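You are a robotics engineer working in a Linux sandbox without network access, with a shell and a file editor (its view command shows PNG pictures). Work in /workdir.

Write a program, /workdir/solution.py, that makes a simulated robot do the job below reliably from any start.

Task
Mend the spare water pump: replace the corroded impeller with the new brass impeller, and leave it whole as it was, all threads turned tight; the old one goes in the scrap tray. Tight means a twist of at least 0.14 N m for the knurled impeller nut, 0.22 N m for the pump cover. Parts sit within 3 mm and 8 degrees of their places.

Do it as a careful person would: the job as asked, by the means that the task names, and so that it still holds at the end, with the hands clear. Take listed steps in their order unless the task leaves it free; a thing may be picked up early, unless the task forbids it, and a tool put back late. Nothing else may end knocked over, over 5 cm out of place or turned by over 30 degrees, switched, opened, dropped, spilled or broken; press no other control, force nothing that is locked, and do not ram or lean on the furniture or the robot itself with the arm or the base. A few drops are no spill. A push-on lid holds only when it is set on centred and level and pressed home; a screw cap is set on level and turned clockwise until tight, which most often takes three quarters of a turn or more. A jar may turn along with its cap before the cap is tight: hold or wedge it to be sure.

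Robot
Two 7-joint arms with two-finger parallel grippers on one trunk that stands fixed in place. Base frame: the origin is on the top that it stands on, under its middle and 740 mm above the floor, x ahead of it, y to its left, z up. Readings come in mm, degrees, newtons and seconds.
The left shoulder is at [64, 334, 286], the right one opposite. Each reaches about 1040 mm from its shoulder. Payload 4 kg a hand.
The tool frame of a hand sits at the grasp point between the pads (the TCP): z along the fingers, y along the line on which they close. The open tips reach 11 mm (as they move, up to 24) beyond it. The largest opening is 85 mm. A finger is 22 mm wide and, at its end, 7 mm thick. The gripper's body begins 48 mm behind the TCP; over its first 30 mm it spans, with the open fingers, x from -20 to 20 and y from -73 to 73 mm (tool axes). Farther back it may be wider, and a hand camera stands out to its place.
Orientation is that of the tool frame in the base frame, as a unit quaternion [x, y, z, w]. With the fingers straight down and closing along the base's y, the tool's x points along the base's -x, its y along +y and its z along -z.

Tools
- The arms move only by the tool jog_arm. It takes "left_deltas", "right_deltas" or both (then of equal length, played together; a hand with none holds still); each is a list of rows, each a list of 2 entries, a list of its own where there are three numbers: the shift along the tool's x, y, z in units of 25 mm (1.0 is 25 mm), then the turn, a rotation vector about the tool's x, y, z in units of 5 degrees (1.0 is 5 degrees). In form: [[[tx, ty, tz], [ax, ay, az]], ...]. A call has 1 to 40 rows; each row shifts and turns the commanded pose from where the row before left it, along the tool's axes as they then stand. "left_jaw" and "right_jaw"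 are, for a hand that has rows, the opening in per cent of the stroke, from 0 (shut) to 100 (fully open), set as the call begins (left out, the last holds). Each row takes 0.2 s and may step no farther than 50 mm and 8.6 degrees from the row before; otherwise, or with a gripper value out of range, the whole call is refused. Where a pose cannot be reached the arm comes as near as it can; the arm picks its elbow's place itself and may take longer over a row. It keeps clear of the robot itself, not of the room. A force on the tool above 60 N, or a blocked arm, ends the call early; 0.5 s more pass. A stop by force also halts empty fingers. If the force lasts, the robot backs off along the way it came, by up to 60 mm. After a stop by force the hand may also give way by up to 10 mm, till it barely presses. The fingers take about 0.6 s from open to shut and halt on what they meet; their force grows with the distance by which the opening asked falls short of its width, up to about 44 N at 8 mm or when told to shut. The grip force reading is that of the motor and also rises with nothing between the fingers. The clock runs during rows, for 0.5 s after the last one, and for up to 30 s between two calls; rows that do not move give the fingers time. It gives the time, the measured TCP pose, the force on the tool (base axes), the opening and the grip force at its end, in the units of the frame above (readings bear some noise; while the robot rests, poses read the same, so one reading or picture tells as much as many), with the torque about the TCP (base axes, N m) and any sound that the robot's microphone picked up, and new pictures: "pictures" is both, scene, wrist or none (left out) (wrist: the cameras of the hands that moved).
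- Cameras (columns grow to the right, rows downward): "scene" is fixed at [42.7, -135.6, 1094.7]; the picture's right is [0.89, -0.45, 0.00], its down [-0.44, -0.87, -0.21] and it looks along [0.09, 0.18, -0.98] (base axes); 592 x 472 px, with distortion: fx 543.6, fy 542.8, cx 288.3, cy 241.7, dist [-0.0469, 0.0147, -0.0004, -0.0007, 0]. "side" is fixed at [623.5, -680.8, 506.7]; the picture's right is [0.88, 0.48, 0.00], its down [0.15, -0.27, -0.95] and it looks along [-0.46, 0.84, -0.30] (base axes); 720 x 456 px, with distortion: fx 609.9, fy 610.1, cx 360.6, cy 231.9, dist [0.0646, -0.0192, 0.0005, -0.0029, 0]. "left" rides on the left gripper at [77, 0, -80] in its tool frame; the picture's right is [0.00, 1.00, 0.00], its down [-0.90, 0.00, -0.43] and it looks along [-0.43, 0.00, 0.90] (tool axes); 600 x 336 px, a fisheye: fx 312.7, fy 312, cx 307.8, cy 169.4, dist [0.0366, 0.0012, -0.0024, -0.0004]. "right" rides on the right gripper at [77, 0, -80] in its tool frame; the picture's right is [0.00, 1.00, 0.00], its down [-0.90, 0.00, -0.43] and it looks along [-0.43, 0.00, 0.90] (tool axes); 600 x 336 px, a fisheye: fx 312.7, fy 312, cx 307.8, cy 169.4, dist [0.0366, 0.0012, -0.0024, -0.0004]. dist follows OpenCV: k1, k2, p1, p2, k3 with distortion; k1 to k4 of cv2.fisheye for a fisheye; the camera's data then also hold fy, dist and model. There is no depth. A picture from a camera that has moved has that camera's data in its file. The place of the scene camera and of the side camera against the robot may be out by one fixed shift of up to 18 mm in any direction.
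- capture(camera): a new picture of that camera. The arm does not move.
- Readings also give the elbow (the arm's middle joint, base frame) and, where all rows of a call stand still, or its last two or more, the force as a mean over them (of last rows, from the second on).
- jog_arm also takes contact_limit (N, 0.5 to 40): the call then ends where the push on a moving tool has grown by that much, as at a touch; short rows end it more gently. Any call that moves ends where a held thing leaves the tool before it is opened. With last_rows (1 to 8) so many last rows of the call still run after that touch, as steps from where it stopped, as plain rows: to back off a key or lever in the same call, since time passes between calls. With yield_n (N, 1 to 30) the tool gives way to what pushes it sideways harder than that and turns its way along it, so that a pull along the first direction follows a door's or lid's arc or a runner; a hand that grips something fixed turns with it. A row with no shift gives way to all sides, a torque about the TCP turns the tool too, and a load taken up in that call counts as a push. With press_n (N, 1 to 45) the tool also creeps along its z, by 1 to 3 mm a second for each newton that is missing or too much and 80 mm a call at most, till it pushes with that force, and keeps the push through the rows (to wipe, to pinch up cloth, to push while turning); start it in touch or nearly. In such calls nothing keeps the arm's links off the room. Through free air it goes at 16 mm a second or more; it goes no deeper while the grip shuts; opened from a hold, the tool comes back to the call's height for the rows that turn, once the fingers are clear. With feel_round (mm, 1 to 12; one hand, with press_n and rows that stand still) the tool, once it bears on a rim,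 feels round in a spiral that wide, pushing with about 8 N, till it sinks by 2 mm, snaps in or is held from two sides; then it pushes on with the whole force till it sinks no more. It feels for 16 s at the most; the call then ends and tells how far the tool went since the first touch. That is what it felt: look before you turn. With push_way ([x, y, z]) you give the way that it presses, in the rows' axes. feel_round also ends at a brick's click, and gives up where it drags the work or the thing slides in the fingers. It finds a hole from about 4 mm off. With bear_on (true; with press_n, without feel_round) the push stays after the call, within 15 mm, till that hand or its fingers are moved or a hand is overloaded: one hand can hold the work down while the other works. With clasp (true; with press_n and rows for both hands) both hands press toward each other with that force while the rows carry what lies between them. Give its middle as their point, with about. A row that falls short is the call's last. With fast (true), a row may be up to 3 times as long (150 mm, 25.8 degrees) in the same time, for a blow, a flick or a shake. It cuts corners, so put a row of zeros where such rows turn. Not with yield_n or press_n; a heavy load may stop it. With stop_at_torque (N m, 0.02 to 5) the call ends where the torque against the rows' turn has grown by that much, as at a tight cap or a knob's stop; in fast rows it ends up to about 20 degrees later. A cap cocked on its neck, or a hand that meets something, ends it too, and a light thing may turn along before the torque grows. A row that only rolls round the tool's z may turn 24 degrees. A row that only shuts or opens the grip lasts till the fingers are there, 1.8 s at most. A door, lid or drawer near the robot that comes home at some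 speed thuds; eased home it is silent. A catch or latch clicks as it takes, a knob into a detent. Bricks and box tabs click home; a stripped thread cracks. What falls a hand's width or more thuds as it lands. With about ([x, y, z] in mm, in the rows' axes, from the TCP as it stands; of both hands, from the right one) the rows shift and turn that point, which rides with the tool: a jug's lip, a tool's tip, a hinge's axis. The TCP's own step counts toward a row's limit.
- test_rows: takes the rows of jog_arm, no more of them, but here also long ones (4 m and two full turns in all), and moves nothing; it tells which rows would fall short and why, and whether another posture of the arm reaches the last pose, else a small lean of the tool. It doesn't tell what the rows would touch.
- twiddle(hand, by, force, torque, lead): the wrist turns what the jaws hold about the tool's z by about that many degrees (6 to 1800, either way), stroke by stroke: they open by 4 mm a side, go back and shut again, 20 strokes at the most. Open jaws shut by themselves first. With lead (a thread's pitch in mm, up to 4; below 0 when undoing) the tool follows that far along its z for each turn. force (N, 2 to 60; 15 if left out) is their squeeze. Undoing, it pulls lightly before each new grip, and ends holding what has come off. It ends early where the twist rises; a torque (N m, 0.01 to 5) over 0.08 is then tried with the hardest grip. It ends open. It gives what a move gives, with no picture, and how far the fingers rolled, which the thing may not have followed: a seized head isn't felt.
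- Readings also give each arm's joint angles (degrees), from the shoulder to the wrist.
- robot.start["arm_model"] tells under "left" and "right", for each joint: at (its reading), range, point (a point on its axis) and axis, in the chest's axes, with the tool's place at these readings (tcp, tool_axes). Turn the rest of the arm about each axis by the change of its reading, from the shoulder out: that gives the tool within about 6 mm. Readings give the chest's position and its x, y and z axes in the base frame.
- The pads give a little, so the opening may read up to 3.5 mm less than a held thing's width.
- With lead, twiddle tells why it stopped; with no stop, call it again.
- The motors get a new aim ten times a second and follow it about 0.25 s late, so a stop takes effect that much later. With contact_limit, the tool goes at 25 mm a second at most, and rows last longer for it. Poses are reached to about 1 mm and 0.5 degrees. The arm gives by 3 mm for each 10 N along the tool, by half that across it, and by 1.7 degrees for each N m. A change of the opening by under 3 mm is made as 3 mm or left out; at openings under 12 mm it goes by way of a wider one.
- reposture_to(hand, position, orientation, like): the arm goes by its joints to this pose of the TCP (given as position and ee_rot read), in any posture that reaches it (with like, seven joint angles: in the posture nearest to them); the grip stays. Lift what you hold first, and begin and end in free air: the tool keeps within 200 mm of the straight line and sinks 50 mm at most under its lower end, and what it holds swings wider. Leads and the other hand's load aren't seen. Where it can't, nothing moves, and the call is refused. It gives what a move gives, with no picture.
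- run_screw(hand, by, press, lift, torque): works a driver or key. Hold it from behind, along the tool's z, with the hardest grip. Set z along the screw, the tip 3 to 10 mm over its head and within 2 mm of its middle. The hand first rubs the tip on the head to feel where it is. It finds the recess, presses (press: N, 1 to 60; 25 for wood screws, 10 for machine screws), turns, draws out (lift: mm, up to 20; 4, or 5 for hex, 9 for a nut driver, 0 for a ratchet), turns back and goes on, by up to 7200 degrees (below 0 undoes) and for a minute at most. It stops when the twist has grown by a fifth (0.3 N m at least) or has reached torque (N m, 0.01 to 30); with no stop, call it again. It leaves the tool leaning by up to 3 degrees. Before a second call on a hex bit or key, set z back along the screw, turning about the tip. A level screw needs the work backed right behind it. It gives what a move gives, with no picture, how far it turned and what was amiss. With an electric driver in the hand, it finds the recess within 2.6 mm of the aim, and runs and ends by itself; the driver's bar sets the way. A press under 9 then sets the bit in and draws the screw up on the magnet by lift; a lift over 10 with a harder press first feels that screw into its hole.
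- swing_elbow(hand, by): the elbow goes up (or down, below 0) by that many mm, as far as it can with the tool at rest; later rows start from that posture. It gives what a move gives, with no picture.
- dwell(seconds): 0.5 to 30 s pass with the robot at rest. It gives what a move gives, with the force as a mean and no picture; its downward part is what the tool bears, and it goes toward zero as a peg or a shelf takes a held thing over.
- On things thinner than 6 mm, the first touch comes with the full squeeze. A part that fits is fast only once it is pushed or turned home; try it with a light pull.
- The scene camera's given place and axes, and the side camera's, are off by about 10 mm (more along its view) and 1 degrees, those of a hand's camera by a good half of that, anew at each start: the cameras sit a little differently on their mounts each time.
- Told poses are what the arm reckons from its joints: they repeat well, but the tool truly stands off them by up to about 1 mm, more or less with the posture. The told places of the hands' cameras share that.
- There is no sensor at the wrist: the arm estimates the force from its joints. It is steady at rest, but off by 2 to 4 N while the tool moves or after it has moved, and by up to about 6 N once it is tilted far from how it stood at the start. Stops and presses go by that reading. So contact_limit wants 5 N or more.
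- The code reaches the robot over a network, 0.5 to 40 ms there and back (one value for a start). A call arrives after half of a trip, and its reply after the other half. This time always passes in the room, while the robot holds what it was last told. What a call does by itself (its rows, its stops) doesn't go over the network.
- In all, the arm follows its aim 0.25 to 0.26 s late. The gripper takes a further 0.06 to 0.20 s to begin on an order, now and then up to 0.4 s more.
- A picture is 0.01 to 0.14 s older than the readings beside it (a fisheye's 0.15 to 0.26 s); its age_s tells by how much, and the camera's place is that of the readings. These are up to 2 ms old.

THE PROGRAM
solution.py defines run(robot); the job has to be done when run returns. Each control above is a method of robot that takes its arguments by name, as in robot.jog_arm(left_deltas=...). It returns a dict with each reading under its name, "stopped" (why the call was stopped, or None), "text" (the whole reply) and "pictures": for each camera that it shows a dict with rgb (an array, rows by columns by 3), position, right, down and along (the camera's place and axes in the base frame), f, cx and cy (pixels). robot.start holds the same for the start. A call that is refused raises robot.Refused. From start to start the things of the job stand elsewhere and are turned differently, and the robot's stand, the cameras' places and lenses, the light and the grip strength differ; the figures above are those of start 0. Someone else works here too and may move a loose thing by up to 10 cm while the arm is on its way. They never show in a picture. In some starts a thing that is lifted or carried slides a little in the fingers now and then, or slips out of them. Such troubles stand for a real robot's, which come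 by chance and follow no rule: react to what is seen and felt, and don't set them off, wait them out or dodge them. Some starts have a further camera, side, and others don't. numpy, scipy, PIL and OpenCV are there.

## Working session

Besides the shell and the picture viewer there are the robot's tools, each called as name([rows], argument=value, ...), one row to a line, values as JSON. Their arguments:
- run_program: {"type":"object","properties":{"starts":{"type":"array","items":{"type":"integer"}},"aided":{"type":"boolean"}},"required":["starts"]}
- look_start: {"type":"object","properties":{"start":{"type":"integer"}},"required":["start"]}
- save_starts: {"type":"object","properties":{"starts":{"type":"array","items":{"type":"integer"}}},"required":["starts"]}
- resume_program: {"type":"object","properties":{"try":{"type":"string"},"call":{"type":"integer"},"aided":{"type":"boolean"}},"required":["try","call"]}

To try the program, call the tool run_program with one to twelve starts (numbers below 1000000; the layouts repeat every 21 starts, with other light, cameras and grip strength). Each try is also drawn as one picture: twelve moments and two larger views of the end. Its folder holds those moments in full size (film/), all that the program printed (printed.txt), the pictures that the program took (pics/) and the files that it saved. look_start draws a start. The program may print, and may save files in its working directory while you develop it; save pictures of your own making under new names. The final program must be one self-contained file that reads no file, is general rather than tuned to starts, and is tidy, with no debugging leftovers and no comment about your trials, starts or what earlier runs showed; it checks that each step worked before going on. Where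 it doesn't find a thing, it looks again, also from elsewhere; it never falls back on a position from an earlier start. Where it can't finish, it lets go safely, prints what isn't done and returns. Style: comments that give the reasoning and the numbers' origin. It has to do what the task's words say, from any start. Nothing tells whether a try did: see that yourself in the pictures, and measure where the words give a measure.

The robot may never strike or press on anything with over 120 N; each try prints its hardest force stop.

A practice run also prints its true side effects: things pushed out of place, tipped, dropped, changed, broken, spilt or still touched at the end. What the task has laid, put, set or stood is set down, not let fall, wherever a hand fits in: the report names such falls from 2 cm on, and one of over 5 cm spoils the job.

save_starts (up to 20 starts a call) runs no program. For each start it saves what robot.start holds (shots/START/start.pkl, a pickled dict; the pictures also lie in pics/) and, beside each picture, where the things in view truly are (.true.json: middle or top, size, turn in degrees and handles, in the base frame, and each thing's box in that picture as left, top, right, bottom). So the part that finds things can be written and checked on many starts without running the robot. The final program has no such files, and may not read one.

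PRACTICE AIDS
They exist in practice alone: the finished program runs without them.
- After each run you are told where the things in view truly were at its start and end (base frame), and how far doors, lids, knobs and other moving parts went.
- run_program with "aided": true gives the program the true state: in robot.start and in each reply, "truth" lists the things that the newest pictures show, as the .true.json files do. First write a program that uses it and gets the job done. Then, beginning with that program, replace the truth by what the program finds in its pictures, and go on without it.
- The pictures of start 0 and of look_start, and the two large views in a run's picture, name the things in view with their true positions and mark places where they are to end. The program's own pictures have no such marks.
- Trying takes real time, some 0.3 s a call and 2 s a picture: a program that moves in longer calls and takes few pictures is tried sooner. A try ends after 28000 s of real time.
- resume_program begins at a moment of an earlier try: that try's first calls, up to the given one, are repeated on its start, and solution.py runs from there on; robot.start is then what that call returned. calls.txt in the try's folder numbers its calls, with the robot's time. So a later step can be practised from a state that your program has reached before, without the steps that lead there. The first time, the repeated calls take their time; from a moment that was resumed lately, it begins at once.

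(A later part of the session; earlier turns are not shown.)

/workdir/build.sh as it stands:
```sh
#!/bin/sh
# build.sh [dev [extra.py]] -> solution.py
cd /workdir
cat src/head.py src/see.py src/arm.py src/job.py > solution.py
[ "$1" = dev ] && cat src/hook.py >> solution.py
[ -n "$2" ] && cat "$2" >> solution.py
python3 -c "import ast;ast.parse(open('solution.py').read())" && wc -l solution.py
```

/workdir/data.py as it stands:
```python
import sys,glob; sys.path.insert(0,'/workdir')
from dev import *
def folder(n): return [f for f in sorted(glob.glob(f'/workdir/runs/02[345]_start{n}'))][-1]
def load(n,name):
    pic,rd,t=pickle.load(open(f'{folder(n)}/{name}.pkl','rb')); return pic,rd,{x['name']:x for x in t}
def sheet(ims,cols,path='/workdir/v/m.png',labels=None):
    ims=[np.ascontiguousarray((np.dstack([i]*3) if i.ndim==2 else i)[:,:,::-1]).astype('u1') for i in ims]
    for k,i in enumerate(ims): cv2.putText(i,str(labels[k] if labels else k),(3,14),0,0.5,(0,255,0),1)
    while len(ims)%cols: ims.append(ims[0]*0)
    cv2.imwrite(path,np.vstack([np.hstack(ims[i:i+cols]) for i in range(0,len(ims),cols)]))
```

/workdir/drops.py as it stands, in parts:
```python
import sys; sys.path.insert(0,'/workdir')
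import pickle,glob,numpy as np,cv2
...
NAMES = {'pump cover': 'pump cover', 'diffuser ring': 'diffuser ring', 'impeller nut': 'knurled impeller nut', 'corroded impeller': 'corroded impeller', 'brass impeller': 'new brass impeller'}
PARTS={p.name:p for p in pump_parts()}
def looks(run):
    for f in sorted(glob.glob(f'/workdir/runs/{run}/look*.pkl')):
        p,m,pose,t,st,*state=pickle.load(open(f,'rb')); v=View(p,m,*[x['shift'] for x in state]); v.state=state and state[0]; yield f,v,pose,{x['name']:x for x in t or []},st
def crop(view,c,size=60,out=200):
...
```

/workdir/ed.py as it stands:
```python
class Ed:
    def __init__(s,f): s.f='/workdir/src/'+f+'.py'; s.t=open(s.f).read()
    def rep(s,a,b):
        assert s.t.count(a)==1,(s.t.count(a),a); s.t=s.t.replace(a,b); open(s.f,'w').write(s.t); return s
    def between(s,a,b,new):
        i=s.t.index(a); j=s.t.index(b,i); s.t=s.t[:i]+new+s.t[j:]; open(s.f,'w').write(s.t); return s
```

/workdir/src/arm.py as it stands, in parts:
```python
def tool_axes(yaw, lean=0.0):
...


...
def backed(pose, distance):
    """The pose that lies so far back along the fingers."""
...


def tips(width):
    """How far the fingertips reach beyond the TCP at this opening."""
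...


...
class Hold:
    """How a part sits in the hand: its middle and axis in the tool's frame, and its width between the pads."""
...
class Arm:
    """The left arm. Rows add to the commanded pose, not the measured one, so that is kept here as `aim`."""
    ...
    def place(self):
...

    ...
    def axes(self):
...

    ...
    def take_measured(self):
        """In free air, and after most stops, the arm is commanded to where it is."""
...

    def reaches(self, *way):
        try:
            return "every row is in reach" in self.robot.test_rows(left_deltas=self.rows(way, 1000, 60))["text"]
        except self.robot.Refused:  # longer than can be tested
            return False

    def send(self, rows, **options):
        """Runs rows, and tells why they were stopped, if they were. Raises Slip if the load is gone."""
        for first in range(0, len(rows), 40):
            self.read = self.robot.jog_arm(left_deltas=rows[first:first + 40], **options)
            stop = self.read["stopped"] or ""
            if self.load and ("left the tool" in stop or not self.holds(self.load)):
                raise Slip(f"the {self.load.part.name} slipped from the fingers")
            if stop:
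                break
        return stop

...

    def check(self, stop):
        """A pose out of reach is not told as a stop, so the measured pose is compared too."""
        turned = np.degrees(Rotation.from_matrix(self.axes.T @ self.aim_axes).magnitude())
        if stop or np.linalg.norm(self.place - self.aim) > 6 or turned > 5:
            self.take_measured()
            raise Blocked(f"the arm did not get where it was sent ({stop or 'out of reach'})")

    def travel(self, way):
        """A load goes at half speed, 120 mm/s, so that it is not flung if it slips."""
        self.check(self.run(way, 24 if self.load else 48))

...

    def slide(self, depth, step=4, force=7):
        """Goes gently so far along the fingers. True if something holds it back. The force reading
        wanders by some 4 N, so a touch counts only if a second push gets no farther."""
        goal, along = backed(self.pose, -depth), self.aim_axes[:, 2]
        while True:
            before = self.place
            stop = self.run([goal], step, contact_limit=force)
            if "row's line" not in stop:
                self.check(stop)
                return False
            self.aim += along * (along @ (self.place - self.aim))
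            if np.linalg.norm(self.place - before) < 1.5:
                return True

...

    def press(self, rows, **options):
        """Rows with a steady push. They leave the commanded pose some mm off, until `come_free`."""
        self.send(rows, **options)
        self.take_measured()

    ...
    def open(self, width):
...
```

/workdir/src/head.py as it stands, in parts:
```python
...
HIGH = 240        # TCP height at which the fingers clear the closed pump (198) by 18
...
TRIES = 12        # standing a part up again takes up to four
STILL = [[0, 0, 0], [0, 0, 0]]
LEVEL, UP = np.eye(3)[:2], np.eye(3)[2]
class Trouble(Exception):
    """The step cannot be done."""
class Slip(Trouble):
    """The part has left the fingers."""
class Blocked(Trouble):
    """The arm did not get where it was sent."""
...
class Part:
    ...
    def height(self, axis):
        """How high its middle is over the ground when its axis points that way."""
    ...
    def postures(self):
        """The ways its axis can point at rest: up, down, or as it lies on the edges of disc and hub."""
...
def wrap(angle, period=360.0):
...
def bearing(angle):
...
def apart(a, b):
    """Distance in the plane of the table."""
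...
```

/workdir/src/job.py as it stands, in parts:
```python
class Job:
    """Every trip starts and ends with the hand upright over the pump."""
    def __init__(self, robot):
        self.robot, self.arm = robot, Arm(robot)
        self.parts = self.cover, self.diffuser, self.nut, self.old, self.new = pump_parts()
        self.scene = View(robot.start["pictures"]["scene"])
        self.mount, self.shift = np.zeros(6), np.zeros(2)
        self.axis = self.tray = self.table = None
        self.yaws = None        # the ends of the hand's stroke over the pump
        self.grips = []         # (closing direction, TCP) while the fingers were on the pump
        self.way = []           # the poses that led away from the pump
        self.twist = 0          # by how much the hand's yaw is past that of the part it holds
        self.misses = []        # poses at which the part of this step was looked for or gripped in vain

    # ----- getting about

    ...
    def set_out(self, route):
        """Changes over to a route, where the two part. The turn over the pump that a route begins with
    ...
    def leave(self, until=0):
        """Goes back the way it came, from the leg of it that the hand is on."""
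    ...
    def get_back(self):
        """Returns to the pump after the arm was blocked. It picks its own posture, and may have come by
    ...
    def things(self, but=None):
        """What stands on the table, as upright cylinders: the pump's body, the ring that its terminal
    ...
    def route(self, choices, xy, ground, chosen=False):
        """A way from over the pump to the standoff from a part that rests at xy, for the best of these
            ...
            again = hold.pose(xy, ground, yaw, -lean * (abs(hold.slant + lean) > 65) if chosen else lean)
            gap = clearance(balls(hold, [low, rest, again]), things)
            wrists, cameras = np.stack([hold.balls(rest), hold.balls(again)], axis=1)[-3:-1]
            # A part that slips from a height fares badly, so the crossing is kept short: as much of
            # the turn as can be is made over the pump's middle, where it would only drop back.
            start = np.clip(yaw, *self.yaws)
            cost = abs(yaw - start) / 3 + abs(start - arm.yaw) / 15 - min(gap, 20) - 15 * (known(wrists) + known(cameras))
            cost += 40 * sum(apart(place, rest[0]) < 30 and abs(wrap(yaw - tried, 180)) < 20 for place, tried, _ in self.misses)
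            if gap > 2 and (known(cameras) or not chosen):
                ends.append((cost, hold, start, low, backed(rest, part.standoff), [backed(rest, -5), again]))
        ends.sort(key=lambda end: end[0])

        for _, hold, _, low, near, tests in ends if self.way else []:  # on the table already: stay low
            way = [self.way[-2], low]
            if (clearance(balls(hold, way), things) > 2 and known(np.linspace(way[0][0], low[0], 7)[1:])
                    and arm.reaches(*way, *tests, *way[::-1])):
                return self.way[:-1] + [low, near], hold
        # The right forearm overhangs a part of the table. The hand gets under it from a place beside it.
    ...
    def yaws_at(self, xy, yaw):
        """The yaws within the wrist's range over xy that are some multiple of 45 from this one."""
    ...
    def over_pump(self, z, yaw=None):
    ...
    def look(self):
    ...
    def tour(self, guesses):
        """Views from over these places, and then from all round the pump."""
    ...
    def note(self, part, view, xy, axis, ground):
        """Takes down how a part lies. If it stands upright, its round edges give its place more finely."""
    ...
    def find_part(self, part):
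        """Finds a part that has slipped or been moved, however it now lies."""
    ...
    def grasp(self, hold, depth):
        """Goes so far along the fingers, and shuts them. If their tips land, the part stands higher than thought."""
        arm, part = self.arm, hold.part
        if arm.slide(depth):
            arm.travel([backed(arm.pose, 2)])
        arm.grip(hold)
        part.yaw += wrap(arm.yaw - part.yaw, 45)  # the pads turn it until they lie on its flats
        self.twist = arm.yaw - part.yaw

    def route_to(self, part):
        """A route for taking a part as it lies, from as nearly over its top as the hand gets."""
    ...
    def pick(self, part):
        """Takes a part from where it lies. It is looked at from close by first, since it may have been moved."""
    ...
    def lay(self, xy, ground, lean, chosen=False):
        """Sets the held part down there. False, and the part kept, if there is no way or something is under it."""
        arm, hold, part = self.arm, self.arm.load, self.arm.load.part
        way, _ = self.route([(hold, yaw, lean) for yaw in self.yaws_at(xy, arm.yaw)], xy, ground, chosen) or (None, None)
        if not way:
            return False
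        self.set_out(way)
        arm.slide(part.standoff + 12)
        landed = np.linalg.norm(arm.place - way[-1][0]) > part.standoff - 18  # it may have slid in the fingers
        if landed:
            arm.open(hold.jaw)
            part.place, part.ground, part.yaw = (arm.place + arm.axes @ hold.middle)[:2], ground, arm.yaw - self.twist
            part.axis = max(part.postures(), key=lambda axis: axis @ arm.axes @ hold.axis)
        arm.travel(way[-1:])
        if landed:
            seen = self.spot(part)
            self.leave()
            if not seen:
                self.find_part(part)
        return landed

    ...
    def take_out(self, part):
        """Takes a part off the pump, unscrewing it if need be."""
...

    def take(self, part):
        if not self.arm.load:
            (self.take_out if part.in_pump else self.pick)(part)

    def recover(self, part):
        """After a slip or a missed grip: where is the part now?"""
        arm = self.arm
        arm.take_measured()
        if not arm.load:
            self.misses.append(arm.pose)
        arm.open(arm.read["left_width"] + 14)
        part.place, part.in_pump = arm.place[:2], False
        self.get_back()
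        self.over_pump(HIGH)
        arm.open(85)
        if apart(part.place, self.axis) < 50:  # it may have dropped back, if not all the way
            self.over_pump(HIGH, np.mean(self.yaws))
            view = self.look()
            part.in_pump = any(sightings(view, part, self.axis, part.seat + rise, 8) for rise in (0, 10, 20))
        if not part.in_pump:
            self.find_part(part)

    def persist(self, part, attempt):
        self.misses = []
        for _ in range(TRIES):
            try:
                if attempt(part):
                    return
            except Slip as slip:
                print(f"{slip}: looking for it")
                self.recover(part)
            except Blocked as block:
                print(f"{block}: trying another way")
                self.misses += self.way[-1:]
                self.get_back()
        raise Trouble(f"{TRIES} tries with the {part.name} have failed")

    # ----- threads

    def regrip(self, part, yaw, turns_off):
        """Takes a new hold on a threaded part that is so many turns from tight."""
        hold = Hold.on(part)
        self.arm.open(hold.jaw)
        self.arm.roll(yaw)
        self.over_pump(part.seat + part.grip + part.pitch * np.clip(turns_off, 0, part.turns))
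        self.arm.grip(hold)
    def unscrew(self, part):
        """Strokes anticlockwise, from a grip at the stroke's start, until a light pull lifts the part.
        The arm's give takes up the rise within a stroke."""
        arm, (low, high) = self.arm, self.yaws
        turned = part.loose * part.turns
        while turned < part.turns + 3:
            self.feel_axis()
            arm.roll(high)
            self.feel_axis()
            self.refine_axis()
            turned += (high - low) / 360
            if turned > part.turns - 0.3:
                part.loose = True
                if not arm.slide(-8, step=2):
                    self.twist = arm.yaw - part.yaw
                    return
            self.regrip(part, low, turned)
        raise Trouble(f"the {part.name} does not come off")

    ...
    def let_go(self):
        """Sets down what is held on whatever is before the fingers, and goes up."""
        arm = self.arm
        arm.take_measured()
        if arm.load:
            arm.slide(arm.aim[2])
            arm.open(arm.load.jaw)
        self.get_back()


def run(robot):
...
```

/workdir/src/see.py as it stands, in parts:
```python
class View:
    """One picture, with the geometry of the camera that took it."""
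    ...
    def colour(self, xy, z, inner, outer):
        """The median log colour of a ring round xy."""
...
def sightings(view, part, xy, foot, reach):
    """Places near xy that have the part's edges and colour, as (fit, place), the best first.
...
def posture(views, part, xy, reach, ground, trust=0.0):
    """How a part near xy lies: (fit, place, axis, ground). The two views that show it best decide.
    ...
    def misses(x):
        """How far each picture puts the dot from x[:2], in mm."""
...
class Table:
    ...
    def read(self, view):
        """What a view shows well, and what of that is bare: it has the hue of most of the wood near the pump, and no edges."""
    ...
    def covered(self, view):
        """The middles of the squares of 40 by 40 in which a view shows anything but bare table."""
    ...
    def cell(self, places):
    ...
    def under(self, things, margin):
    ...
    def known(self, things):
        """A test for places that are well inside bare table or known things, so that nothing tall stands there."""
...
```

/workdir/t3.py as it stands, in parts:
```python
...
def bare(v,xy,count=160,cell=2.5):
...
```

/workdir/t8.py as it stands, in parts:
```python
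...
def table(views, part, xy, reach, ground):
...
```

```bash
cd /workdir
cat > /tmp/e.py <<'E'
import sys; sys.path.insert(0,'/workdir')
from ed import Ed
a=Ed('arm')
a.between('    def reaches(self, *way):','    def send(self','''    def reaches(self, *way):
        rows = self.rows(way, 1000, 20)  # short turns keep to the real path, but only 40 rows can be tested
        try:
            return "every row is in reach" in self.robot.test_rows(left_deltas=rows if len(rows) <= 40 else self.rows(way, 1000, 60))["text"]
        except self.robot.Refused:  # longer than can be tested
            return False

''')
a.between('    def check(self, stop):','    def travel(self','''    def is_off(self):
        turned = np.degrees(Rotation.from_matrix(self.axes.T @ self.aim_axes).magnitude())
        return np.linalg.norm(self.place - self.aim) > 6 or turned > 5

    def check(self, stop):
        """A pose out of reach is not told as a stop, so the measured pose is compared too, once the
        arm has had time to catch up."""
        if not stop and self.is_off():
            stop = self.send([STILL] * 5)
        if stop or self.is_off():
            self.take_measured()
            raise Blocked(f"the arm did not get where it was sent ({stop or 'out of reach'})")

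''')
a.between('    def slide(self, depth','    def press(self','''    def slide(self, shift, step=4, force=7):
        """Moves gently by that much. True if something holds it back. The force reading wanders by
        some 4 N, so a touch counts only if a second push gets no farther."""
        goal, along = (self.aim + shift, self.yaw, self.lean), shift / np.linalg.norm(shift)
        while True:
            before = self.place
            stop = self.run([goal], step, contact_limit=force)
            if "row's line" not in stop:
                self.check(stop)
                return False
            self.aim += along * (along @ (self.place - self.aim))
            if along @ (self.place - before) < 1.5:
                return True

    def slide_to(self, z, **options):
        return self.slide((z - self.aim[2]) * UP, **options)

''')
j=Ed('job')
j.rep('if arm.slide(depth):','if arm.slide(depth * arm.aim_axes[:, 2]):')
j.rep('if not arm.slide(-8, step=2):','if not arm.slide(8 * UP, step=2):')
j.rep('arm.slide(arm.aim[2])','arm.slide_to(0)')
j.rep('''        arm.slide(part.standoff + 12)
        landed = np.linalg.norm(arm.place - way[-1][0]) > part.standoff - 18  # it may have slid in the fingers
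        if landed:
''','''        # It may have slid in the fingers by up to 12. From there on it goes straight down, so as not to skid.
        landed = not arm.slide(backed(way[-1], -part.standoff)[0] + 18 * UP - arm.aim)
        if landed:
            arm.slide(-30 * UP)
''')
j.rep('''        self.misses = []        # poses at which the part of this step was looked for or gripped in vain
''','''        self.misses = []        # poses at which the part of this step was looked for or gripped in vain
        self.shut = []          # poses that the arm set out for and did not get to
''')
j.rep('''            if gap > 2 and (known(cameras) or not chosen):
                ends.append((cost, hold, start, low, backed(rest, part.standoff), [backed(rest, -5), again]))''',
'''            near = backed(rest, part.standoff)
            shut = any(apart(place, near[0]) < 50 and abs(yaw - tried) < 30 for place, tried, _ in self.shut)
            if gap > 2 and not shut and (known(cameras) or not chosen):
                ends.append((cost, hold, start, low, near, [backed(rest, -5), again]))''')
j.between('    def take(self, part):','    # ----- threads','''    def take(self, part):
        if part.in_pump:
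            self.take_out(part)
        elif not self.arm.load:
            self.pick(part)

    def recover(self, part):
        """After a slip or a missed grip: where is the part now?"""
        self.over_pump(HIGH)
        self.arm.open(85)
        # Over the pump it may have dropped back, if not all the way.
        if apart(part.place, self.axis) < 50 and all(apart(place, self.axis) > 8 for place, _, _ in self.misses):
            self.over_pump(HIGH, np.mean(self.yaws))
            view = self.look()
            part.in_pump = any(sightings(view, part, self.axis, part.seat + rise, 8) for rise in (0, 10, 20))
        if not part.in_pump:
            self.find_part(part)

    def persist(self, part, attempt):
        arm, lost, self.misses = self.arm, False, []
        for _ in range(TRIES):
            try:
                self.get_back()
                if lost:
                    self.recover(part)
                    lost = False
                if attempt(part):
                    return
            except Slip as slip:
                print(f"{slip}: looking for it")
                arm.take_measured()
                if not arm.load:
                    self.misses.append(arm.pose)
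                arm.open(arm.read["left_width"] + 14)
                part.place, part.in_pump, lost = arm.place[:2], False, True
            except Blocked as block:
                print(f"{block}: trying another way")
                self.shut += self.way[-1:]
        raise Trouble(f"{TRIES} tries with the {part.name} have failed")

''')
E
python3 /tmp/e.py && ./build.sh dev && cat x_drop.py && cat drops.py && ls runs/031*/ | head -40
```

```text
1364 solution.py

# ---- experiment: deliberate drops (dev only)
def _steps(self):
    rng = np.random.default_rng(int(abs(sum(self.robot.start['left_joint angles'])) * 10))
    arm = self.arm
    def record(part, tag):
        arm.take_measured(); at = arm.place; arm.open(part.width + 14); self.leave(); self.over_pump(HIGH)
        self.robot.dwell(seconds=1.5)
        views = self.survey([at[:2], (at[:2] + self.axis) / 2], SURVEY)
        next(views); next(views); self.leave()
        t = _true(part); print('DROP', part.name, tag, 'hand', at, 'r', round(apart(at, self.axis)), '->', t, 'r', t and round(apart(t[0], self.axis)))
        part.place, part.in_pump = t[0][:2], False
        if t[0][2] > -50 and apart(part.place, (0, 0)) < 420:
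            for dx in (0, 1):
                for turn in (0, 45, -45, 90, -90):
                    yaw = np.mean(self.yaws) + turn + 60 * dx
                    pose = (np.r_[part.place, 230], yaw, 0)
                    if arm.reaches(pose): self.follow([pose]); self.look(); self.leave(); break
        pickle.dump({k: v for k, v in vars(self).items() if k in ('mount', 'shift', 'axis', 'tray', 'yaws', 'grips')} | {'bare': self.table.bare, 'aim': (arm.aim, arm.aim_axes, arm.yaw), 'time': arm.read['time_s'],
                     'parts': [{k: v for k, v in vars(p).items() if k != 'colour'} for p in self.parts]}, open(f'state_{part.name.split()[0]}.pkl', 'wb'))
        return t
    def drop(part, r=None):
        _J.append('drop:' + part.name)
        for xy in self.table.spots(self.things(but=part), part.radius):
            way = self.route(part, xy, arm.yaw, [0], chosen=True)
            if way and len(way) == 3: break
        hub, over, low = way
        if r is None:
            r = rng.choice([100, 130, -1, -2])
        if r < 0:
            self.set_out(way[:2]); self.way = way
            arm.move(over[0] - rng.uniform(40, 90) * UP); rest = [over] if r == -1 else [low]
        else:
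            share = min(r / apart(over[0], hub[0]), 0.95); inbound = rng.random() < 0.5 and r > 0
            self.set_out([hub, (hub[0] + share * (over[0] - hub[0]), hub[1] + share * (over[1] - hub[1]), 0)]); self.way = way
            rest = [hub] if inbound else [over] if r > 0 else [arm.pose]; r = f"{r}{'in' if inbound else 'out'}"
        arm.load = None; at = arm.place
        arm.run(rest, left_jaw=(part.width + 3) / 0.85); arm.settle()
        t = record(part, f'{r} from {at}'); _J.pop(); return t
    def go():
        for part, r in ((self.cover, None), (self.diffuser, None), (self.nut, rng.choice([0, 0, 10, 40, 100, -1])), (self.old, rng.choice([0, 15, 40, 70, 100]))):
            if part is self.old: self.find_shaft()
            self.take_out(part)
            t = drop(part, r)
            if t[0][2] > 100: break
    return [('fold', self.fold_right_arm), ('pump', self.find_pump), ('tray', self.find_tray), ('brass', lambda: self.find_part(self.new)), ('drops', go)]
Job.steps = _steps
import sys; sys.path.insert(0,'/workdir')
import pickle,glob,numpy as np,cv2
exec(open('/workdir/src/head.py').read()+open('/workdir/src/see.py').read())
from data import sheet
NAMES = {'pump cover': 'pump cover', 'diffuser ring': 'diffuser ring', 'impeller nut': 'knurled impeller nut', 'corroded impeller': 'corroded impeller', 'brass impeller': 'new brass impeller'}
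PARTS={p.name:p for p in pump_parts()}
def looks(run):
    for f in sorted(glob.glob(f'/workdir/runs/{run}/look*.pkl')):
        p,m,pose,t,st,*state=pickle.load(open(f,'rb')); v=View(p,m,*[x['shift'] for x in state]); v.state=state and state[0]; yield f,v,pose,{x['name']:x for x in t or []},st
def crop(view,c,size=60,out=200):
    u,v=view.pixels(np.array(c,float)); s=size/view.pixel_size(c[:2],c[2])
    M=np.array([[out/2/s,0,out/2-u*out/2/s],[0,out/2/s,out/2-v*out/2/s]])
    return cv2.warpAffine(view.rgb,M,(out,out),flags=cv2.INTER_CUBIC)
if __name__=='__main__':
    ims=[];lab=[]
    for d in sorted(glob.glob('/workdir/runs/031_*')):
        run=d.split('/')[-1]; per={}
        for f,view,pose,t,st in looks(run):
            if st and st[0].startswith('drop:') and len(st)==1:
                n=st[0][5:]; x=t.get(NAMES[n])
                if x and (x['tilt']>5 or x['centre'][2]>100): per.setdefault(n,[]).append((crop(view,x['centre'],PARTS[n].radius+22,170),f"{run[9:]}/{f[-6:-4]} t{x['tilt']}"))
        for n,l in per.items():
            for im,la in (l[:1]+l[-2:]): ims.append(im); lab.append(la)
    sheet(ims,9,labels=lab)
runs/031_start0/:
calls.txt
film
film.png
log.txt
look01.pkl
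look02.pkl
look03.pkl
look04.pkl
look05.pkl
look06.pkl
look07.pkl
look08.pkl
look09.pkl
look10.pkl
look11.pkl
look12.pkl
look13.pkl
look14.pkl
look15.pkl
look16.pkl
look17.pkl
look18.pkl
look19.pkl
look20.pkl
look21.pkl
look22.pkl
look23.pkl
look24.pkl
look25.pkl
look26.pkl
look27.pkl
look28.pkl
pics
printed.txt
solution.py
state_corroded.pkl
state_diffuser.pkl
state_impeller.pkl
state_pump.pkl
```

```bash
cd /workdir && python3 - <<'E'
import sys; sys.path.insert(0,'/workdir')
from ed import Ed
Ed('job').rep('all(apart(place, self.axis) > 8 for place, _, _ in self.misses)','sum(apart(place, self.axis) < 8 for place, _, _ in self.misses) < 2')
E
grep -h DROP runs/031_*/printed.txt | sed 's/array//g; s/  */ /g' | cut -c1-170
```

```text
DROP pump cover 130out from [ 21.4 -144.8 235. ] hand [ -10.7 -149. 235.4] r 162 -> (([ -23., -150., 29.]), -179.0, 0, [0.0, 58.0]) r 174
DROP diffuser ring -1 from [ 229.7 -268.8 135.7] hand [ 229.8 -269.2 220.9] r 161 -> (([ 230., -266., 15.]), 90.0, 0, [0.0, 30.0]) r 158
DROP impeller nut 100in from [ 240.4 -174.6 212.5] hand [ 150.2 -129.9 212.6] r 0 -> (([ 1., -272., 10.]), -175.0, 90, [-4.0, 25.0]) r 206
DROP corroded impeller 100out from [ 242.5 -169.4 221. ] hand [ 289.1 -189. 221.2] r 151 -> (([ 255., -179., 12.]), 92.0, 0, [0.0, 24.0]) r 116
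DROP pump cover -1 from [ -9.4 -151.3 151.5] hand [ -10.1 -150.4 235.8] r 161 -> (([ -4., -148., 29.]), -180.0, 0, [0.0, 58.0]) r 155
DROP diffuser ring 100out from [ 168.3 -229.3 221.7] hand [ 180.2 -291.1 222.3] r 164 -> (([ 154., -348., 25.]), 157.0, 121, [-13.0, 63.0]) r 218
DROP impeller nut 10out from [ 158. -136.1 212.4] hand [ 261.4 -220.5 212.5] r 144 -> (([ 152., -153., 148.]), -175.0, 66, [132.0, 164.0]) r 23
DROP pump cover 130in from [ 28.6 -176.9 235.2] hand [ 149.5 -130.2 235. ] r 0 -> (([ -60., -182., 32.]), -127.0, 125, [-31.0, 95.0]) r 216
DROP diffuser ring -2 from [ 180.1 -290.4 150. ] hand [ 180.7 -290.3 79.8] r 163 -> (([ 259., -328., 15.]), -114.0, 0, [0.0, 30.0]) r 226
DROP impeller nut -1 from [ 30.2 -161. 143.2] hand [ 30.6 -160.4 212.5] r 123 -> (([ 20., -159., 10.]), 81.0, 90, [-4.0, 25.0]) r 133
DROP corroded impeller 40out from [ 187.1 -145. 221. ] hand [ 280.5 -181.6 220.8] r 140 -> (([ 154., -241., 16.]), 17.0, 129, [-18.0, 50.0]) r 111
DROP pump cover -2 from [ -8.4 -152.5 166.3] hand [ -8.1 -151.9 108.3] r 160 -> (([ -23., -154., 29.]), -180.0, 0, [0.0, 58.0]) r 175
DROP diffuser ring -1 from [ 180.5 -290.7 166.1] hand [ 181.1 -291.3 221.6] r 164 -> (([ 185., -282., 15.]), 175.0, 0, [0.0, 30.0]) r 155
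DROP impeller nut -1 from [ 270.5 -190.6 130.1] hand [ 270.2 -190.6 212.3] r 134 -> (([ 271., -192., 7.]), 100.0, 0, [0.0, 14.0]) r 136
DROP corroded impeller 70in from [ 216.5 -110.3 221.5] hand [ 149.9 -130.2 221.1] r 0 -> (([ 719., 60., -728.]), 56.0, 0, [-740.0, -716.0]) r 600
DROP pump cover -2 from [ -9.4 -149.9 154.5] hand [ -9.2 -148.8 108.5] r 161 -> (([ 12., -123., 29.]), 156.0, 0, [0.0, 58.0]) r 139
DROP diffuser ring 100out from [ 169.4 -228.9 222.1] hand [ 180.2 -289.7 222.7] r 162 -> (([ 171., -279., 15.]), -134.0, 0, [0.0, 30.0]) r 150
DROP impeller nut 100out from [ 237.6 -178.8 212. ] hand [ 271.1 -197.2 211.7] r 138 -> (([ 126., -237., 7.]), 49.0, 0, [0.0, 14.0]) r 110
DROP corroded impeller 70out from [ 220.7 -130.2 222.2] hand [ 290.5 -131.2 222.2] r 140 -> (([ 278., -136., 12.]), 51.0, 0, [0.0, 24.0]) r 127
DROP pump cover 100out from [ 50.8 -142.4 235.6] hand [ -10.9 -149.7 235.2] r 162 -> (([-200., -308., 29.]), -163.0, 0, [0.0, 58.0]) r 392
DROP diffuser ring -2 from [ 9. -170.3 141.9] hand [ 8.8 -170.2 80.3] r 147 -> (([ 54., -215., 22.]), 51.0, 13, [-2.0, 47.0]) r 128
DROP pump cover -2 from [-141. -158.4 163.5] hand [-141.1 -158.7 108.4] r 166 -> (([-160., -79., 33.]), 64.0, 126, [-35.0, 101.0]) r 216
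DROP diffuser ring 100out from [ -80.3 -199.6 221.8] hand [-140.6 -198.6 221.8] r 160 -> (([-161., -170., 15.]), 113.0, 180, [0.0, 30.0]) r 183
DROP impeller nut -1 from [-120.7 -238.8 164.6] hand [-120.8 -238.4 210.8] r 146 -> (([-121., -239., 146.]), -38.0, 0, [139.0, 153.0]) r 146
DROP pump cover -2 from [ -10.4 -148.6 150.2] hand [ -10.4 -147.8 107.8] r 161 -> (([ -17., -160., 29.]), 177.0, 0, [0.0, 58.0]) r 170
DROP diffuser ring -2 from [ 180.1 -288.9 167.4] hand [ 179.8 -288.5 80.2] r 162 -> (([ 154., -297., 15.]), -140.0, 0, [0.0, 30.0]) r 167
DROP impeller nut 40out from [ 183.5 -150.6 213.1] hand [ 270.2 -207.5 213.4] r 143 -> (([ 171., 1089., -730.]), 0.0, 90, [-744.0, -715.0]) r 1219
DROP corroded impeller 15in from [ 163.1 -137.8 220.8] hand [ 150. -130. 221.] r 0 -> (([ 169., -131., 152.]), 72.0, 90, [119.0, 186.0]) r 19
DROP pump cover -1 from [-139.6 -149.3 168.7] hand [-139.9 -149.4 234.7] r 168 -> (([-135., -146., 29.]), -43.0, 0, [0.0, 58.0]) r 164
DROP diffuser ring -2 from [-139.6 -269.7 153. ] hand [-140.1 -269.1 79.6] r 174 -> (([-141., -276., 15.]), -85.0, 0, [0.0, 30.0]) r 178
DROP impeller nut 40in from [ 35. -163.5 212.2] hand [ 20.3 -200.2 211.8] r 0 -> (([ 30., -180., 146.]), 35.0, 14, [136.0, 156.0]) r 22
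DROP pump cover 130out from [-106.5 -168.7 235. ] hand [-139.2 -160.8 234.4] r 164 -> (([-104., -206., 29.]), 79.0, 180, [0.0, 58.0]) r 124
DROP diffuser ring 130out from [ -78.9 -116.2 221.8] hand [-109.1 -90.1 221.8] r 170 -> (([-108., -94., 15.]), -41.0, 0, [0.0, 30.0]) r 167
DROP impeller nut 0out from [ 19.4 -200.6 211.7] hand [ 19.4 -200.7 211.7] r 1 -> (([ 20., -200., 165.]), 96.0, 0, [158.0, 172.0]) r 1
DROP pump cover -2 from [-138.1 -149. 174.1] hand [-138.1 -149.4 107.7] r 166 -> (([-133., -147., 29.]), -51.0, 0, [0.0, 58.0]) r 162
DROP diffuser ring -2 from [-139.2 -279.3 136.3] hand [-139.5 -279.2 79.9] r 178 -> (([-141., -282., 15.]), -85.0, 0, [0.0, 30.0]) r 181
DROP impeller nut 40in from [ -3. -167.2 211.2] hand [ 19.9 -199.6 211.2] r 0 -> (([ -1., -170., 159.]), -44.0, 0, [152.0, 166.0]) r 37
DROP pump cover -1 from [ -10.3 -151.5 174.6] hand [ -10. -151.3 235.4] r 162 -> (([ -92., -193., 29.]), 172.0, 0, [0.0, 58.0]) r 250
DROP diffuser ring 100out from [ 174.1 -229. 222.1] hand [ 189. -291.1 222.8] r 165 -> (([ 178., -245., 15.]), 132.0, 0, [0.0, 30.0]) r 118
DROP impeller nut 40in from [ 111.6 -134.3 211.1] hand [ 150.7 -130.8 211.7] r 0 -> (([ 130., -130., 148.]), -135.0, 106, [132.0, 164.0]) r 21
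```

```bash
cd /workdir && cat > t9.py <<'E'
from drops import *
ims=[];lab=[]
for d in sorted(glob.glob('/workdir/runs/031_*')):
    run=d.split('/')[-1]
    for f,view,pose,t,st in looks(run):
        if st and st[0].startswith('drop:') and len(st)==1:
            n=st[0][5:]; x=t.get(NAMES[n])
            if x and x['centre'][2]>100 and abs(x['centre'][0]+121)>2:
                ims.append(crop(view,x['centre'],55,250)); lab.append(f"{run[9:]}/{f[-6:-4]} t{x['tilt']} z{pose[0][2]:.0f}")
sheet(ims,6,labels=lab); print(len(ims))
E
python3 t9.py
```

```text
24
```

View /workdir/v/m.png

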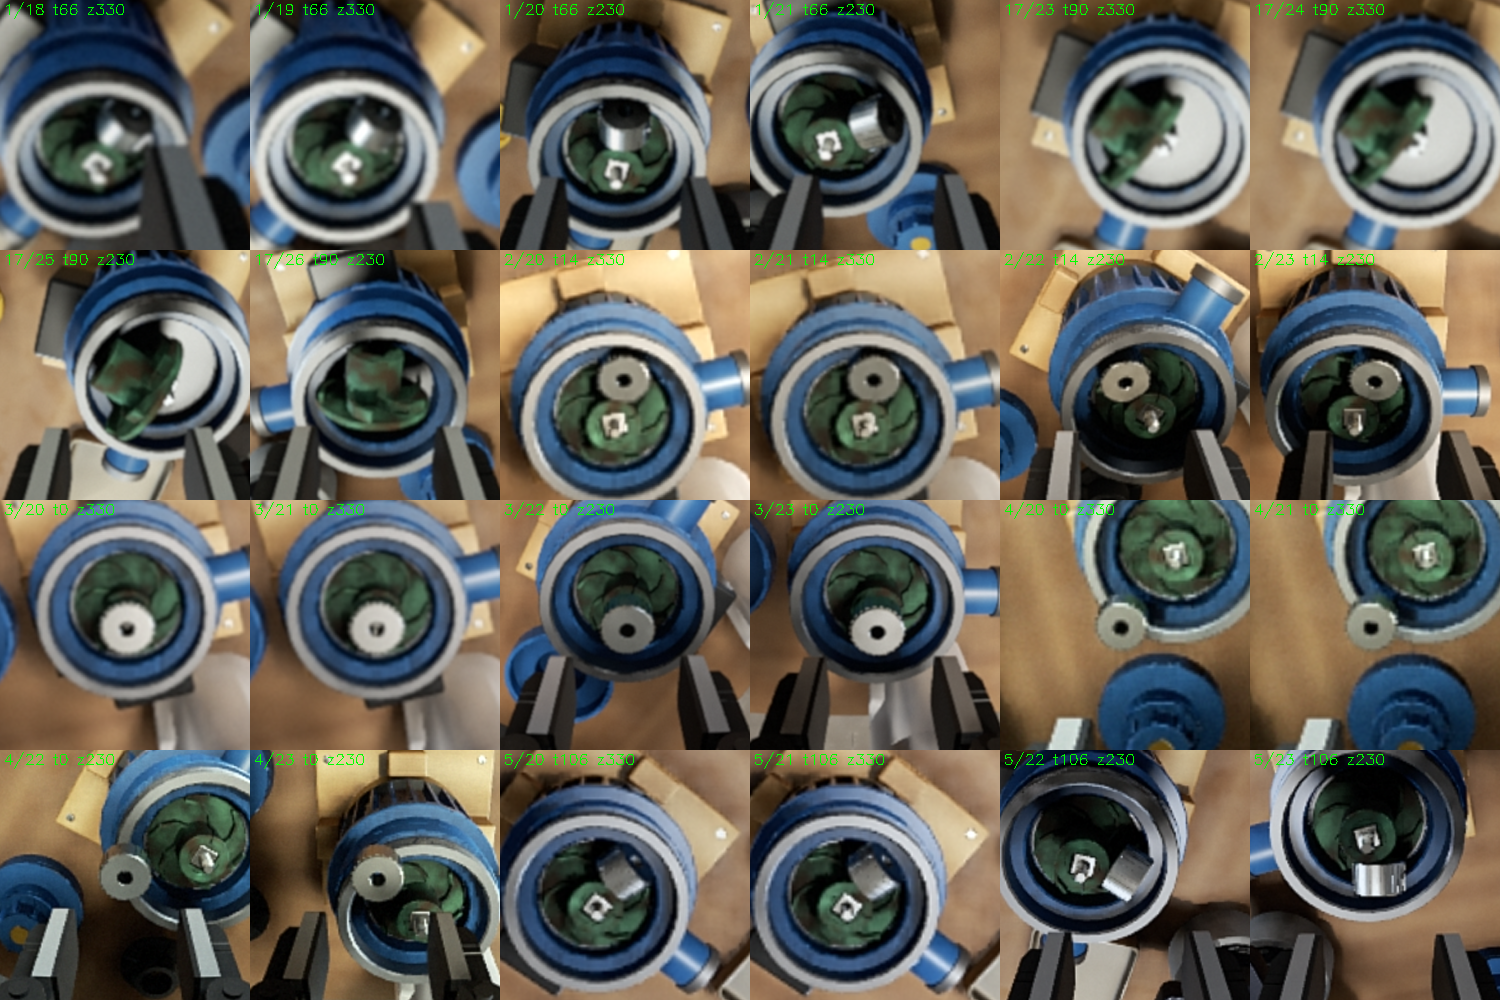

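```bash
cd /workdir && cat > /tmp/e.py <<'E'
import sys; sys.path.insert(0,'/workdir')
from ed import Ed
h=Ed('head')
h.between('    def postures(self):','\n\ndef pump_parts','''    def postures(self, ground):
        """The ways its axis can point at rest: up, down, or as it lies on the edges of disc and hub.
        Propped up in the pump's head, it can point any way."""
        disc, rim, hub, top = self.body
        tilts = range(0, 181, 15) if ground > HEAD else (0, 90 + np.degrees(np.arctan2(disc - hub, top - rim)), 180)
        return [np.r_[side * bearing(heading), up] for up, side in map(bearing, tilts)
                for heading in np.linspace(0, 360, 1 + round(23 * side), endpoint=False)]
''')
h.rep('LEAN = 38 ',"HEAD = 120        # what is higher than this lies in or on the pump's head, whose floor is at 128 and rim at 152\nLEAN = 38 ")
Ed('see').rep('part.postures()','part.postures(ground)')
Ed('job').rep('part.postures()','part.postures(ground)').rep('ground > 100','ground > HEAD')
E
python3 /tmp/e.py && cat > t10.py <<'E'
from drops import *
import time
from multiprocessing import Pool
def head(views,part,axis):
    leads=sorted((posture([v],part,axis+27*bearing(a),14,140) for v in views for a in range(0,360,45)),key=lambda l:-l[0])
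    keep=[]
    for l in leads:
        if len(keep)<3 and all(apart(l[1],k[1])>8 for k in keep): keep.append(l)
    return keep,[max((posture(views,part,xy,6,g) for g in range(128,160,4)),key=lambda l:l[0]) for _,xy,_,_ in keep]
def one(a):
    run,n,name=a
    L=[(v,t) for f,v,pose,t,st in looks(run) if st and st[0]=='drop:'+n and len(st)==1 and pose[0][2]<240]
    st=pickle.load(open(f'/workdir/runs/{run}/state_{n.split()[0]}.pkl','rb'))
    views=[View(v.picture,st['mount'],st['shift']) for v,t in L]; x=L[0][1].get(NAMES[name]); t0=time.process_time()
    keep,res=head(views,PARTS[name],st['axis']); p=PARTS[name]
    s=f"{run} {name} true {x and (x['centre'],x['tilt'])} cpu {time.process_time()-t0:.0f}\n"
    for k,r in zip(keep,res):
        z=r[3]+p.height(r[2]); col=[v.colour(r[1],z,0.3*p.radius,0.8*p.radius) for v in views]
        s+=f"   lead {k[0]:.2f} -> {r[0]:.2f} {r[1].round()} r{apart(r[1],st['axis']):.0f} z{z:.0f} tilt {np.degrees(np.arccos(r[2][2])):.0f} head {wrap(np.degrees(np.arctan2(r[2][1],r[2][0])-np.arctan2(*(r[1]-st['axis'])[::-1]))):.0f} col {[bool(p.colour(*c)) for c in col]}\n"
    return s
if __name__=='__main__':
    N='impeller nut';C='corroded impeller'
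    jobs=[('031_start1',N,N),('031_start17',C,C),('031_start2',N,N),('031_start4',N,N),('031_start5',N,N),('031_start17',C,N),('031_start3',N,'brass impeller'),('031_start3',N,'diffuser ring'),('031_start3',N,'pump cover'),('031_start5',N,'diffuser ring')]
    with Pool(4) as P: print(''.join(P.map(one,jobs)))
E
nproc; time python3 t10.py
```

```text
2
031_start1 impeller nut true ([152.0, -153.0, 148.0], 66) cpu 71
   lead 0.76 -> 0.69 [ 153. -153.] r23 z148 tilt 75 head 5 col [True, True]
   lead 0.67 -> 0.52 [154. -94.] r36 z165 tilt 120 head -169 col [False, False]
   lead 0.61 -> 0.52 [ 153. -161.] r32 z144 tilt 105 head 6 col [False, False]
031_start17 corroded impeller true ([169.0, -131.0, 152.0], 90) cpu 52
   lead 0.73 -> 0.60 [ 161. -128.] r11 z147 tilt 165 head 96 col [True, True]
   lead 0.69 -> 0.55 [ 173. -138.] r25 z171 tilt 45 head 41 col [True, True]
   lead 0.67 -> 0.62 [ 162. -132.] r12 z166 tilt 15 head -39 col [True, True]
031_start2 impeller nut true ([30.0, -180.0, 146.0], 14) cpu 69
   lead 0.94 -> 0.94 [  30. -178.] r24 z146 tilt 15 head -168 col [True, True]
   lead 0.64 -> 0.41 [  15. -243.] r43 z147 tilt 90 head -98 col [True, True]
   lead 0.57 -> 0.44 [  49. -214.] r32 z160 tilt 75 head -20 col [False, True]
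031_start4 impeller nut true ([-1.0, -170.0, 159.0], 0) cpu 62
   lead 0.89 -> 0.87 [  -1. -171.] r36 z155 tilt 180 head -126 col [True, True]
   lead 0.65 -> 0.40 [  43. -203.] r23 z144 tilt 105 head -40 col [True, False]
   lead 0.64 -> 0.43 [  -8. -198.] r28 z144 tilt 75 head 12 col [False, False]
031_start5 impeller nut true ([130.0, -130.0, 148.0], 106) cpu 79
   lead 0.79 -> 0.71 [ 130. -132.] r20 z148 tilt 105 head 161 col [True, True]
   lead 0.65 -> 0.44 [ 131. -161.] r36 z139 tilt 90 head 2 col [True, False]
   lead 0.61 -> 0.67 [ 130. -131.] r20 z148 tilt 105 head 163 col [True, True]
031_start17 impeller nut true None cpu 68
   lead 0.64 -> 0.39 [151. -93.] r37 z152 tilt 105 head -166 col [False, True]
   lead 0.61 -> 0.48 [ 143. -139.] r12 z169 tilt 120 head 129 col [True, False]
   lead 0.61 -> 0.55 [ 118. -120.] r33 z141 tilt 120 head 179 col [True, False]
031_start3 brass impeller true ([168.0, -278.0, 12.0], 0) cpu 58
   lead 0.78 -> 0.64 [  26. -189.] r13 z168 tilt 150 head -123 col [False, False]
   lead 0.76 -> 0.62 [  20. -191.] r10 z151 tilt 165 head 166 col [False, False]
   lead 0.71 -> 0.67 [  33. -196.] r14 z170 tilt 15 head -20 col [False, False]
031_start3 diffuser ring true ([-108.0, -94.0, 15.0], 0) cpu 39
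   lead 0.70 -> 0.60 [  22. -190.] r11 z164 tilt 15 head -30 col [True, True]
   lead 0.69 -> 0.67 [  27. -190.] r13 z172 tilt 15 head -9 col [True, True]
   lead 0.63 -> 0.65 [  22. -203.] r2 z156 tilt 15 head -161 col [True, True]
031_start3 pump cover true ([-104.0, -206.0, 29.0], 180) cpu 21
   lead 0.45 -> 0.39 [  31. -199.] r11 z157 tilt 0 head -10 col [True, True]
   lead 0.45 -> 0.23 [  43. -190.] r25 z180 tilt 90 head -160 col [True, False]
   lead 0.41 -> 0.32 [  27. -172.] r30 z176 tilt 90 head -167 col [True, True]
031_start5 diffuser ring true ([178.0, -245.0, 15.0], 0) cpu 16
   lead 0.70 -> 0.59 [ 157. -142.] r13 z160 tilt 15 head 9 col [True, True]
   lead 0.69 -> 0.60 [ 160. -139.] r12 z152 tilt 165 head -11 col [True, True]
   lead 0.65 -> 0.64 [ 157. -140.] r11 z148 tilt 165 head 5 col [True, True]

real	4m29.554s
user	8m54.977s
sys	0m0.393s
```

```bash
cd /workdir && cat > /tmp/e.py <<'E'
import sys; sys.path.insert(0,'/workdir')
from ed import Ed
a=Ed('arm')
a.rep('''    width: float

    @classmethod
    def on(''','''    width: float
    room: float = 7  # between it and each pad of the open hand

    @classmethod
    def on(''')
a.rep('''        """The opening that goes round it with 7 to each side."""
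        return min(self.width + 14, 85)''','''        return min(self.width + 2 * self.room, 85)''')
j=Ed('job')
j.between('    def find_part(self, part):','    def find_impeller','''    def search_head(self, part):
        """The likeliest ways in which a part of its colour lies propped up beside the pump's shaft."""
        views = []
        for yaw in np.linspace(*self.yaws, 3):
            self.over_pump(HIGH + 15, yaw)
            views.append(self.look())
        leads = [max((posture([view], part, self.axis + 27 * bearing(angle), 14, 140) for view in views), key=itemgetter(0))
                 for angle in range(0, 360, 45)]
        leads = [max((posture(views, part, xy, 6, ground) for ground in range(128, 160, 4)), key=itemgetter(0))
                 for _, xy, _, _ in sorted(leads, key=itemgetter(0))[-3:]]
        return [(fit, xy, axis, ground) for fit, xy, axis, ground in leads if part.colour(*np.median(
            [view.colour(xy, ground + part.height(axis), 0.3 * part.radius, 0.8 * part.radius) for view in views], axis=0))]

    def find_part(self, part):
        """Finds a part that has slipped or been moved, however it now lies."""
        taken = self.table.under([thing for thing in self.things(but=part) if thing[1] != 76 and thing[0] is not self.tray], 0)

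        def grounds(xy):  # the tray's floor is 4 high, the pump's board 14; its corners reach out to 102
            return [4] if apart(xy, self.tray) < 55 else [7, 0, 14] if apart(xy, self.axis) < 102 else [0]

        def merit(lead):
            fit, xy, _, ground = lead
            near = apart(xy, self.tray) < 60 or apart(xy, self.axis) < 120
            doubt = 0 if self.table.bare[self.table.cell(xy)] else 0.1 if near else 0.25
            doubt += 0.1 * sum(apart(place, xy) < 30 for place, _, _ in self.misses)
            return fit - doubt - 0.0003 * apart(xy, part.place) - (ground < HEAD and taken[self.table.cell(xy)])

        views, leads, found = [], [], []
        for view in self.tour([part.place]):
            views.append(view)
            leads += [posture([view], part, xy, 20, grounds(xy)[0]) for xy in self.table.covered(view) if apart(xy, self.axis) < 350]
            leads = sorted(leads, key=merit)[-8:]
            found = [posture(views, part, xy, 10, ground) for _, xy, _, _ in leads for ground in grounds(xy)]
            if len(views) > 1 and any(merit(lead) > 0.65 for lead in found):
                self.leave()
                break
        else:
            found += self.search_head(part)
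        best = max(found, key=merit, default=None)
        if not best or merit(best) < 0.3:
            raise Trouble(f"the {part.name} is nowhere to be seen")
        self.note(part, min(views, key=lambda view: apart(view.place, best[1])), *best[1:])

''')
j.rep('''        elif axis[2] > 0 or part is self.nut:
''','''        elif ground < HEAD and (axis[2] > 0 or part is self.nut):
''')
j.rep('''    def pick(self, part):
''','''    def fish(self, part):
        """Takes a part that is propped up in the pump's head, by whatever of it the fingers get round.
        They close along the wall, and keep 4 nearer to the shaft so as to pass it. A large part sticks
        out of the head, and after a miss is tried from across."""
        arm, small = self.arm, part is self.nut
        width = min(2 * part.radius, 71)
        hold = Hold(part, np.array([0, 0, tips(width) - 7]), np.array([0, 1, 0]), width, room=2.5 if small else 7)
        outward = heading(part.place - self.axis)
        yaws = [yaw for yaw in self.yaws_at(part.place, outward)
                if abs(wrap(yaw - outward - (0 if small else 90 * len(self.misses)), 180)) < 1]
        ground = max(part.ground + part.height(part.axis) - part.radius, HEAD + 1)
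        way, _ = self.route([(hold, yaw, 0) for yaw in yaws], part.place - 4 * bearing(outward), ground) or (None, None)
        if way:
            arm.open(hold.jaw)
            self.set_out(way)
            self.grasp(hold, part.standoff)
        if not way or arm.slide(20 * UP):
            arm.load = None
            raise Slip(f"the fingers did not get the {part.name} out of the pump")

    def pick(self, part):
''')
j.rep('''        for _ in range(TRIES):
            way, hold = self.route_to(part) or (None, None)
''','''        for _ in range(TRIES):
            if part.ground > HEAD:
                return self.fish(part)
            way, hold = self.route_to(part) or (None, None)
''')
j.rep("part.yaw = np.degrees(np.arctan2(axis[1], axis[0]))","part.yaw = heading(axis)")
j.rep("key=lambda one: one[0])","key=itemgetter(0))").rep("ends.sort(key=lambda end: end[0])","ends.sort(key=itemgetter(0))")
j.rep("arm.slide(-30 * UP)","arm.slide(-38 * UP)")
Ed('head').rep('''def apart(a, b):''','''def heading(way):
    return np.degrees(np.arctan2(way[1], way[0]))


def apart(a, b):''').rep("from typing import","from operator import itemgetter\nfrom typing import")
Ed('arm').rep('''        x, y = np.asarray(xy[:2]) - self.robot.start["arm_model"]["left"]["point"][0][:2]
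        return np.degrees(np.arctan2(y, x))''','''        return heading(np.asarray(xy[:2]) - self.robot.start["arm_model"]["left"]["point"][0][:2])''')
Ed('hook').rep("route pick lay_aside","route pick fish search_head lay_aside")
E
python3 /tmp/e.py && cat > x_fault.py <<'E'

# ---- experiment: drops at random places of the carries (dev only)
_R = []; _DROPS = []
_travel = Arm.travel
def _travel2(self, way):
    if not _R: _R.append(np.random.default_rng(int(abs(sum(self.robot.start['left_joint angles'])) * 10) + __SEED__))
    rng = _R[0]
    if self.load and not self.load.part.in_pump and len(_DROPS) < __MOST__:
        rows = self.rows(way, 24); job = _BOX[0]; place = self.aim.copy(); axes = self.aim_axes; rate = []
        for r in rows:
            step = axes @ np.array(r[0]) * 25; place = place + step; axes = axes @ Rotation.from_rotvec(np.radians(np.array(r[1]) * 5)).as_matrix()
            rate.append(np.linalg.norm(step) / __EVERY__ * (__HEAD__ if 4 < apart(place - step, job.axis) < 30 or 4 < apart(place, job.axis) < 40 and apart(step, (0, 0)) > 3 else 1))
        hits = np.flatnonzero(rng.random(len(rows)) < rate)
        if hits.size:
            k = max(hits[0] - 1, 0); hold = self.load
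            if k: self.send(rows[:k])
            self.load = None; _DROPS.append(hold.part.name)
            self.send(rows[k:k + 3] + [STILL] * 3, left_jaw=(self.read['left_width'] + 4) / 0.85); self.load = hold
            self.take_measured(); self.lean = round(float(np.degrees(np.arcsin(np.clip(self.aim_axes[2, 0] * -1, -1, 1)))))
            _NOTE.append(f"t={self.read['time_s']:.0f} DROP {hold.part.name[:8]} r{apart(self.place, job.axis):.0f} z{self.place[2]:.0f}")
            raise Slip(f'(dropped {hold.part.name})')
    return _travel(self, way)
Arm.travel = _travel2
_BOX = []; _init = Job.__init__
def _init2(self, r): _init(self, r); _BOX.append(self)
Job.__init__ = _init2
E
python3 - <<'E'
import numpy as np
from scipy.spatial.transform import Rotation
exec(open('/workdir/src/head.py').read()+open('/workdir/src/see.py').read()+open('/workdir/src/arm.py').read())
print(tool_axes(30,20).round(2))
E
```

```text
[[ 0.81  0.5  -0.3 ]
 [ 0.47 -0.87 -0.17]
 [-0.34  0.   -0.94]]
```

```bash
cd /workdir && sed -i 's/; self.lean = round(float.*$//' x_fault.py && sed 's/__SEED__/1/; s/__MOST__/3/; s/__EVERY__/1700/; s/__HEAD__/4/' x_fault.py > /tmp/x.py && ./build.sh dev /tmp/x.py
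```

```text
1435 solution.py
```

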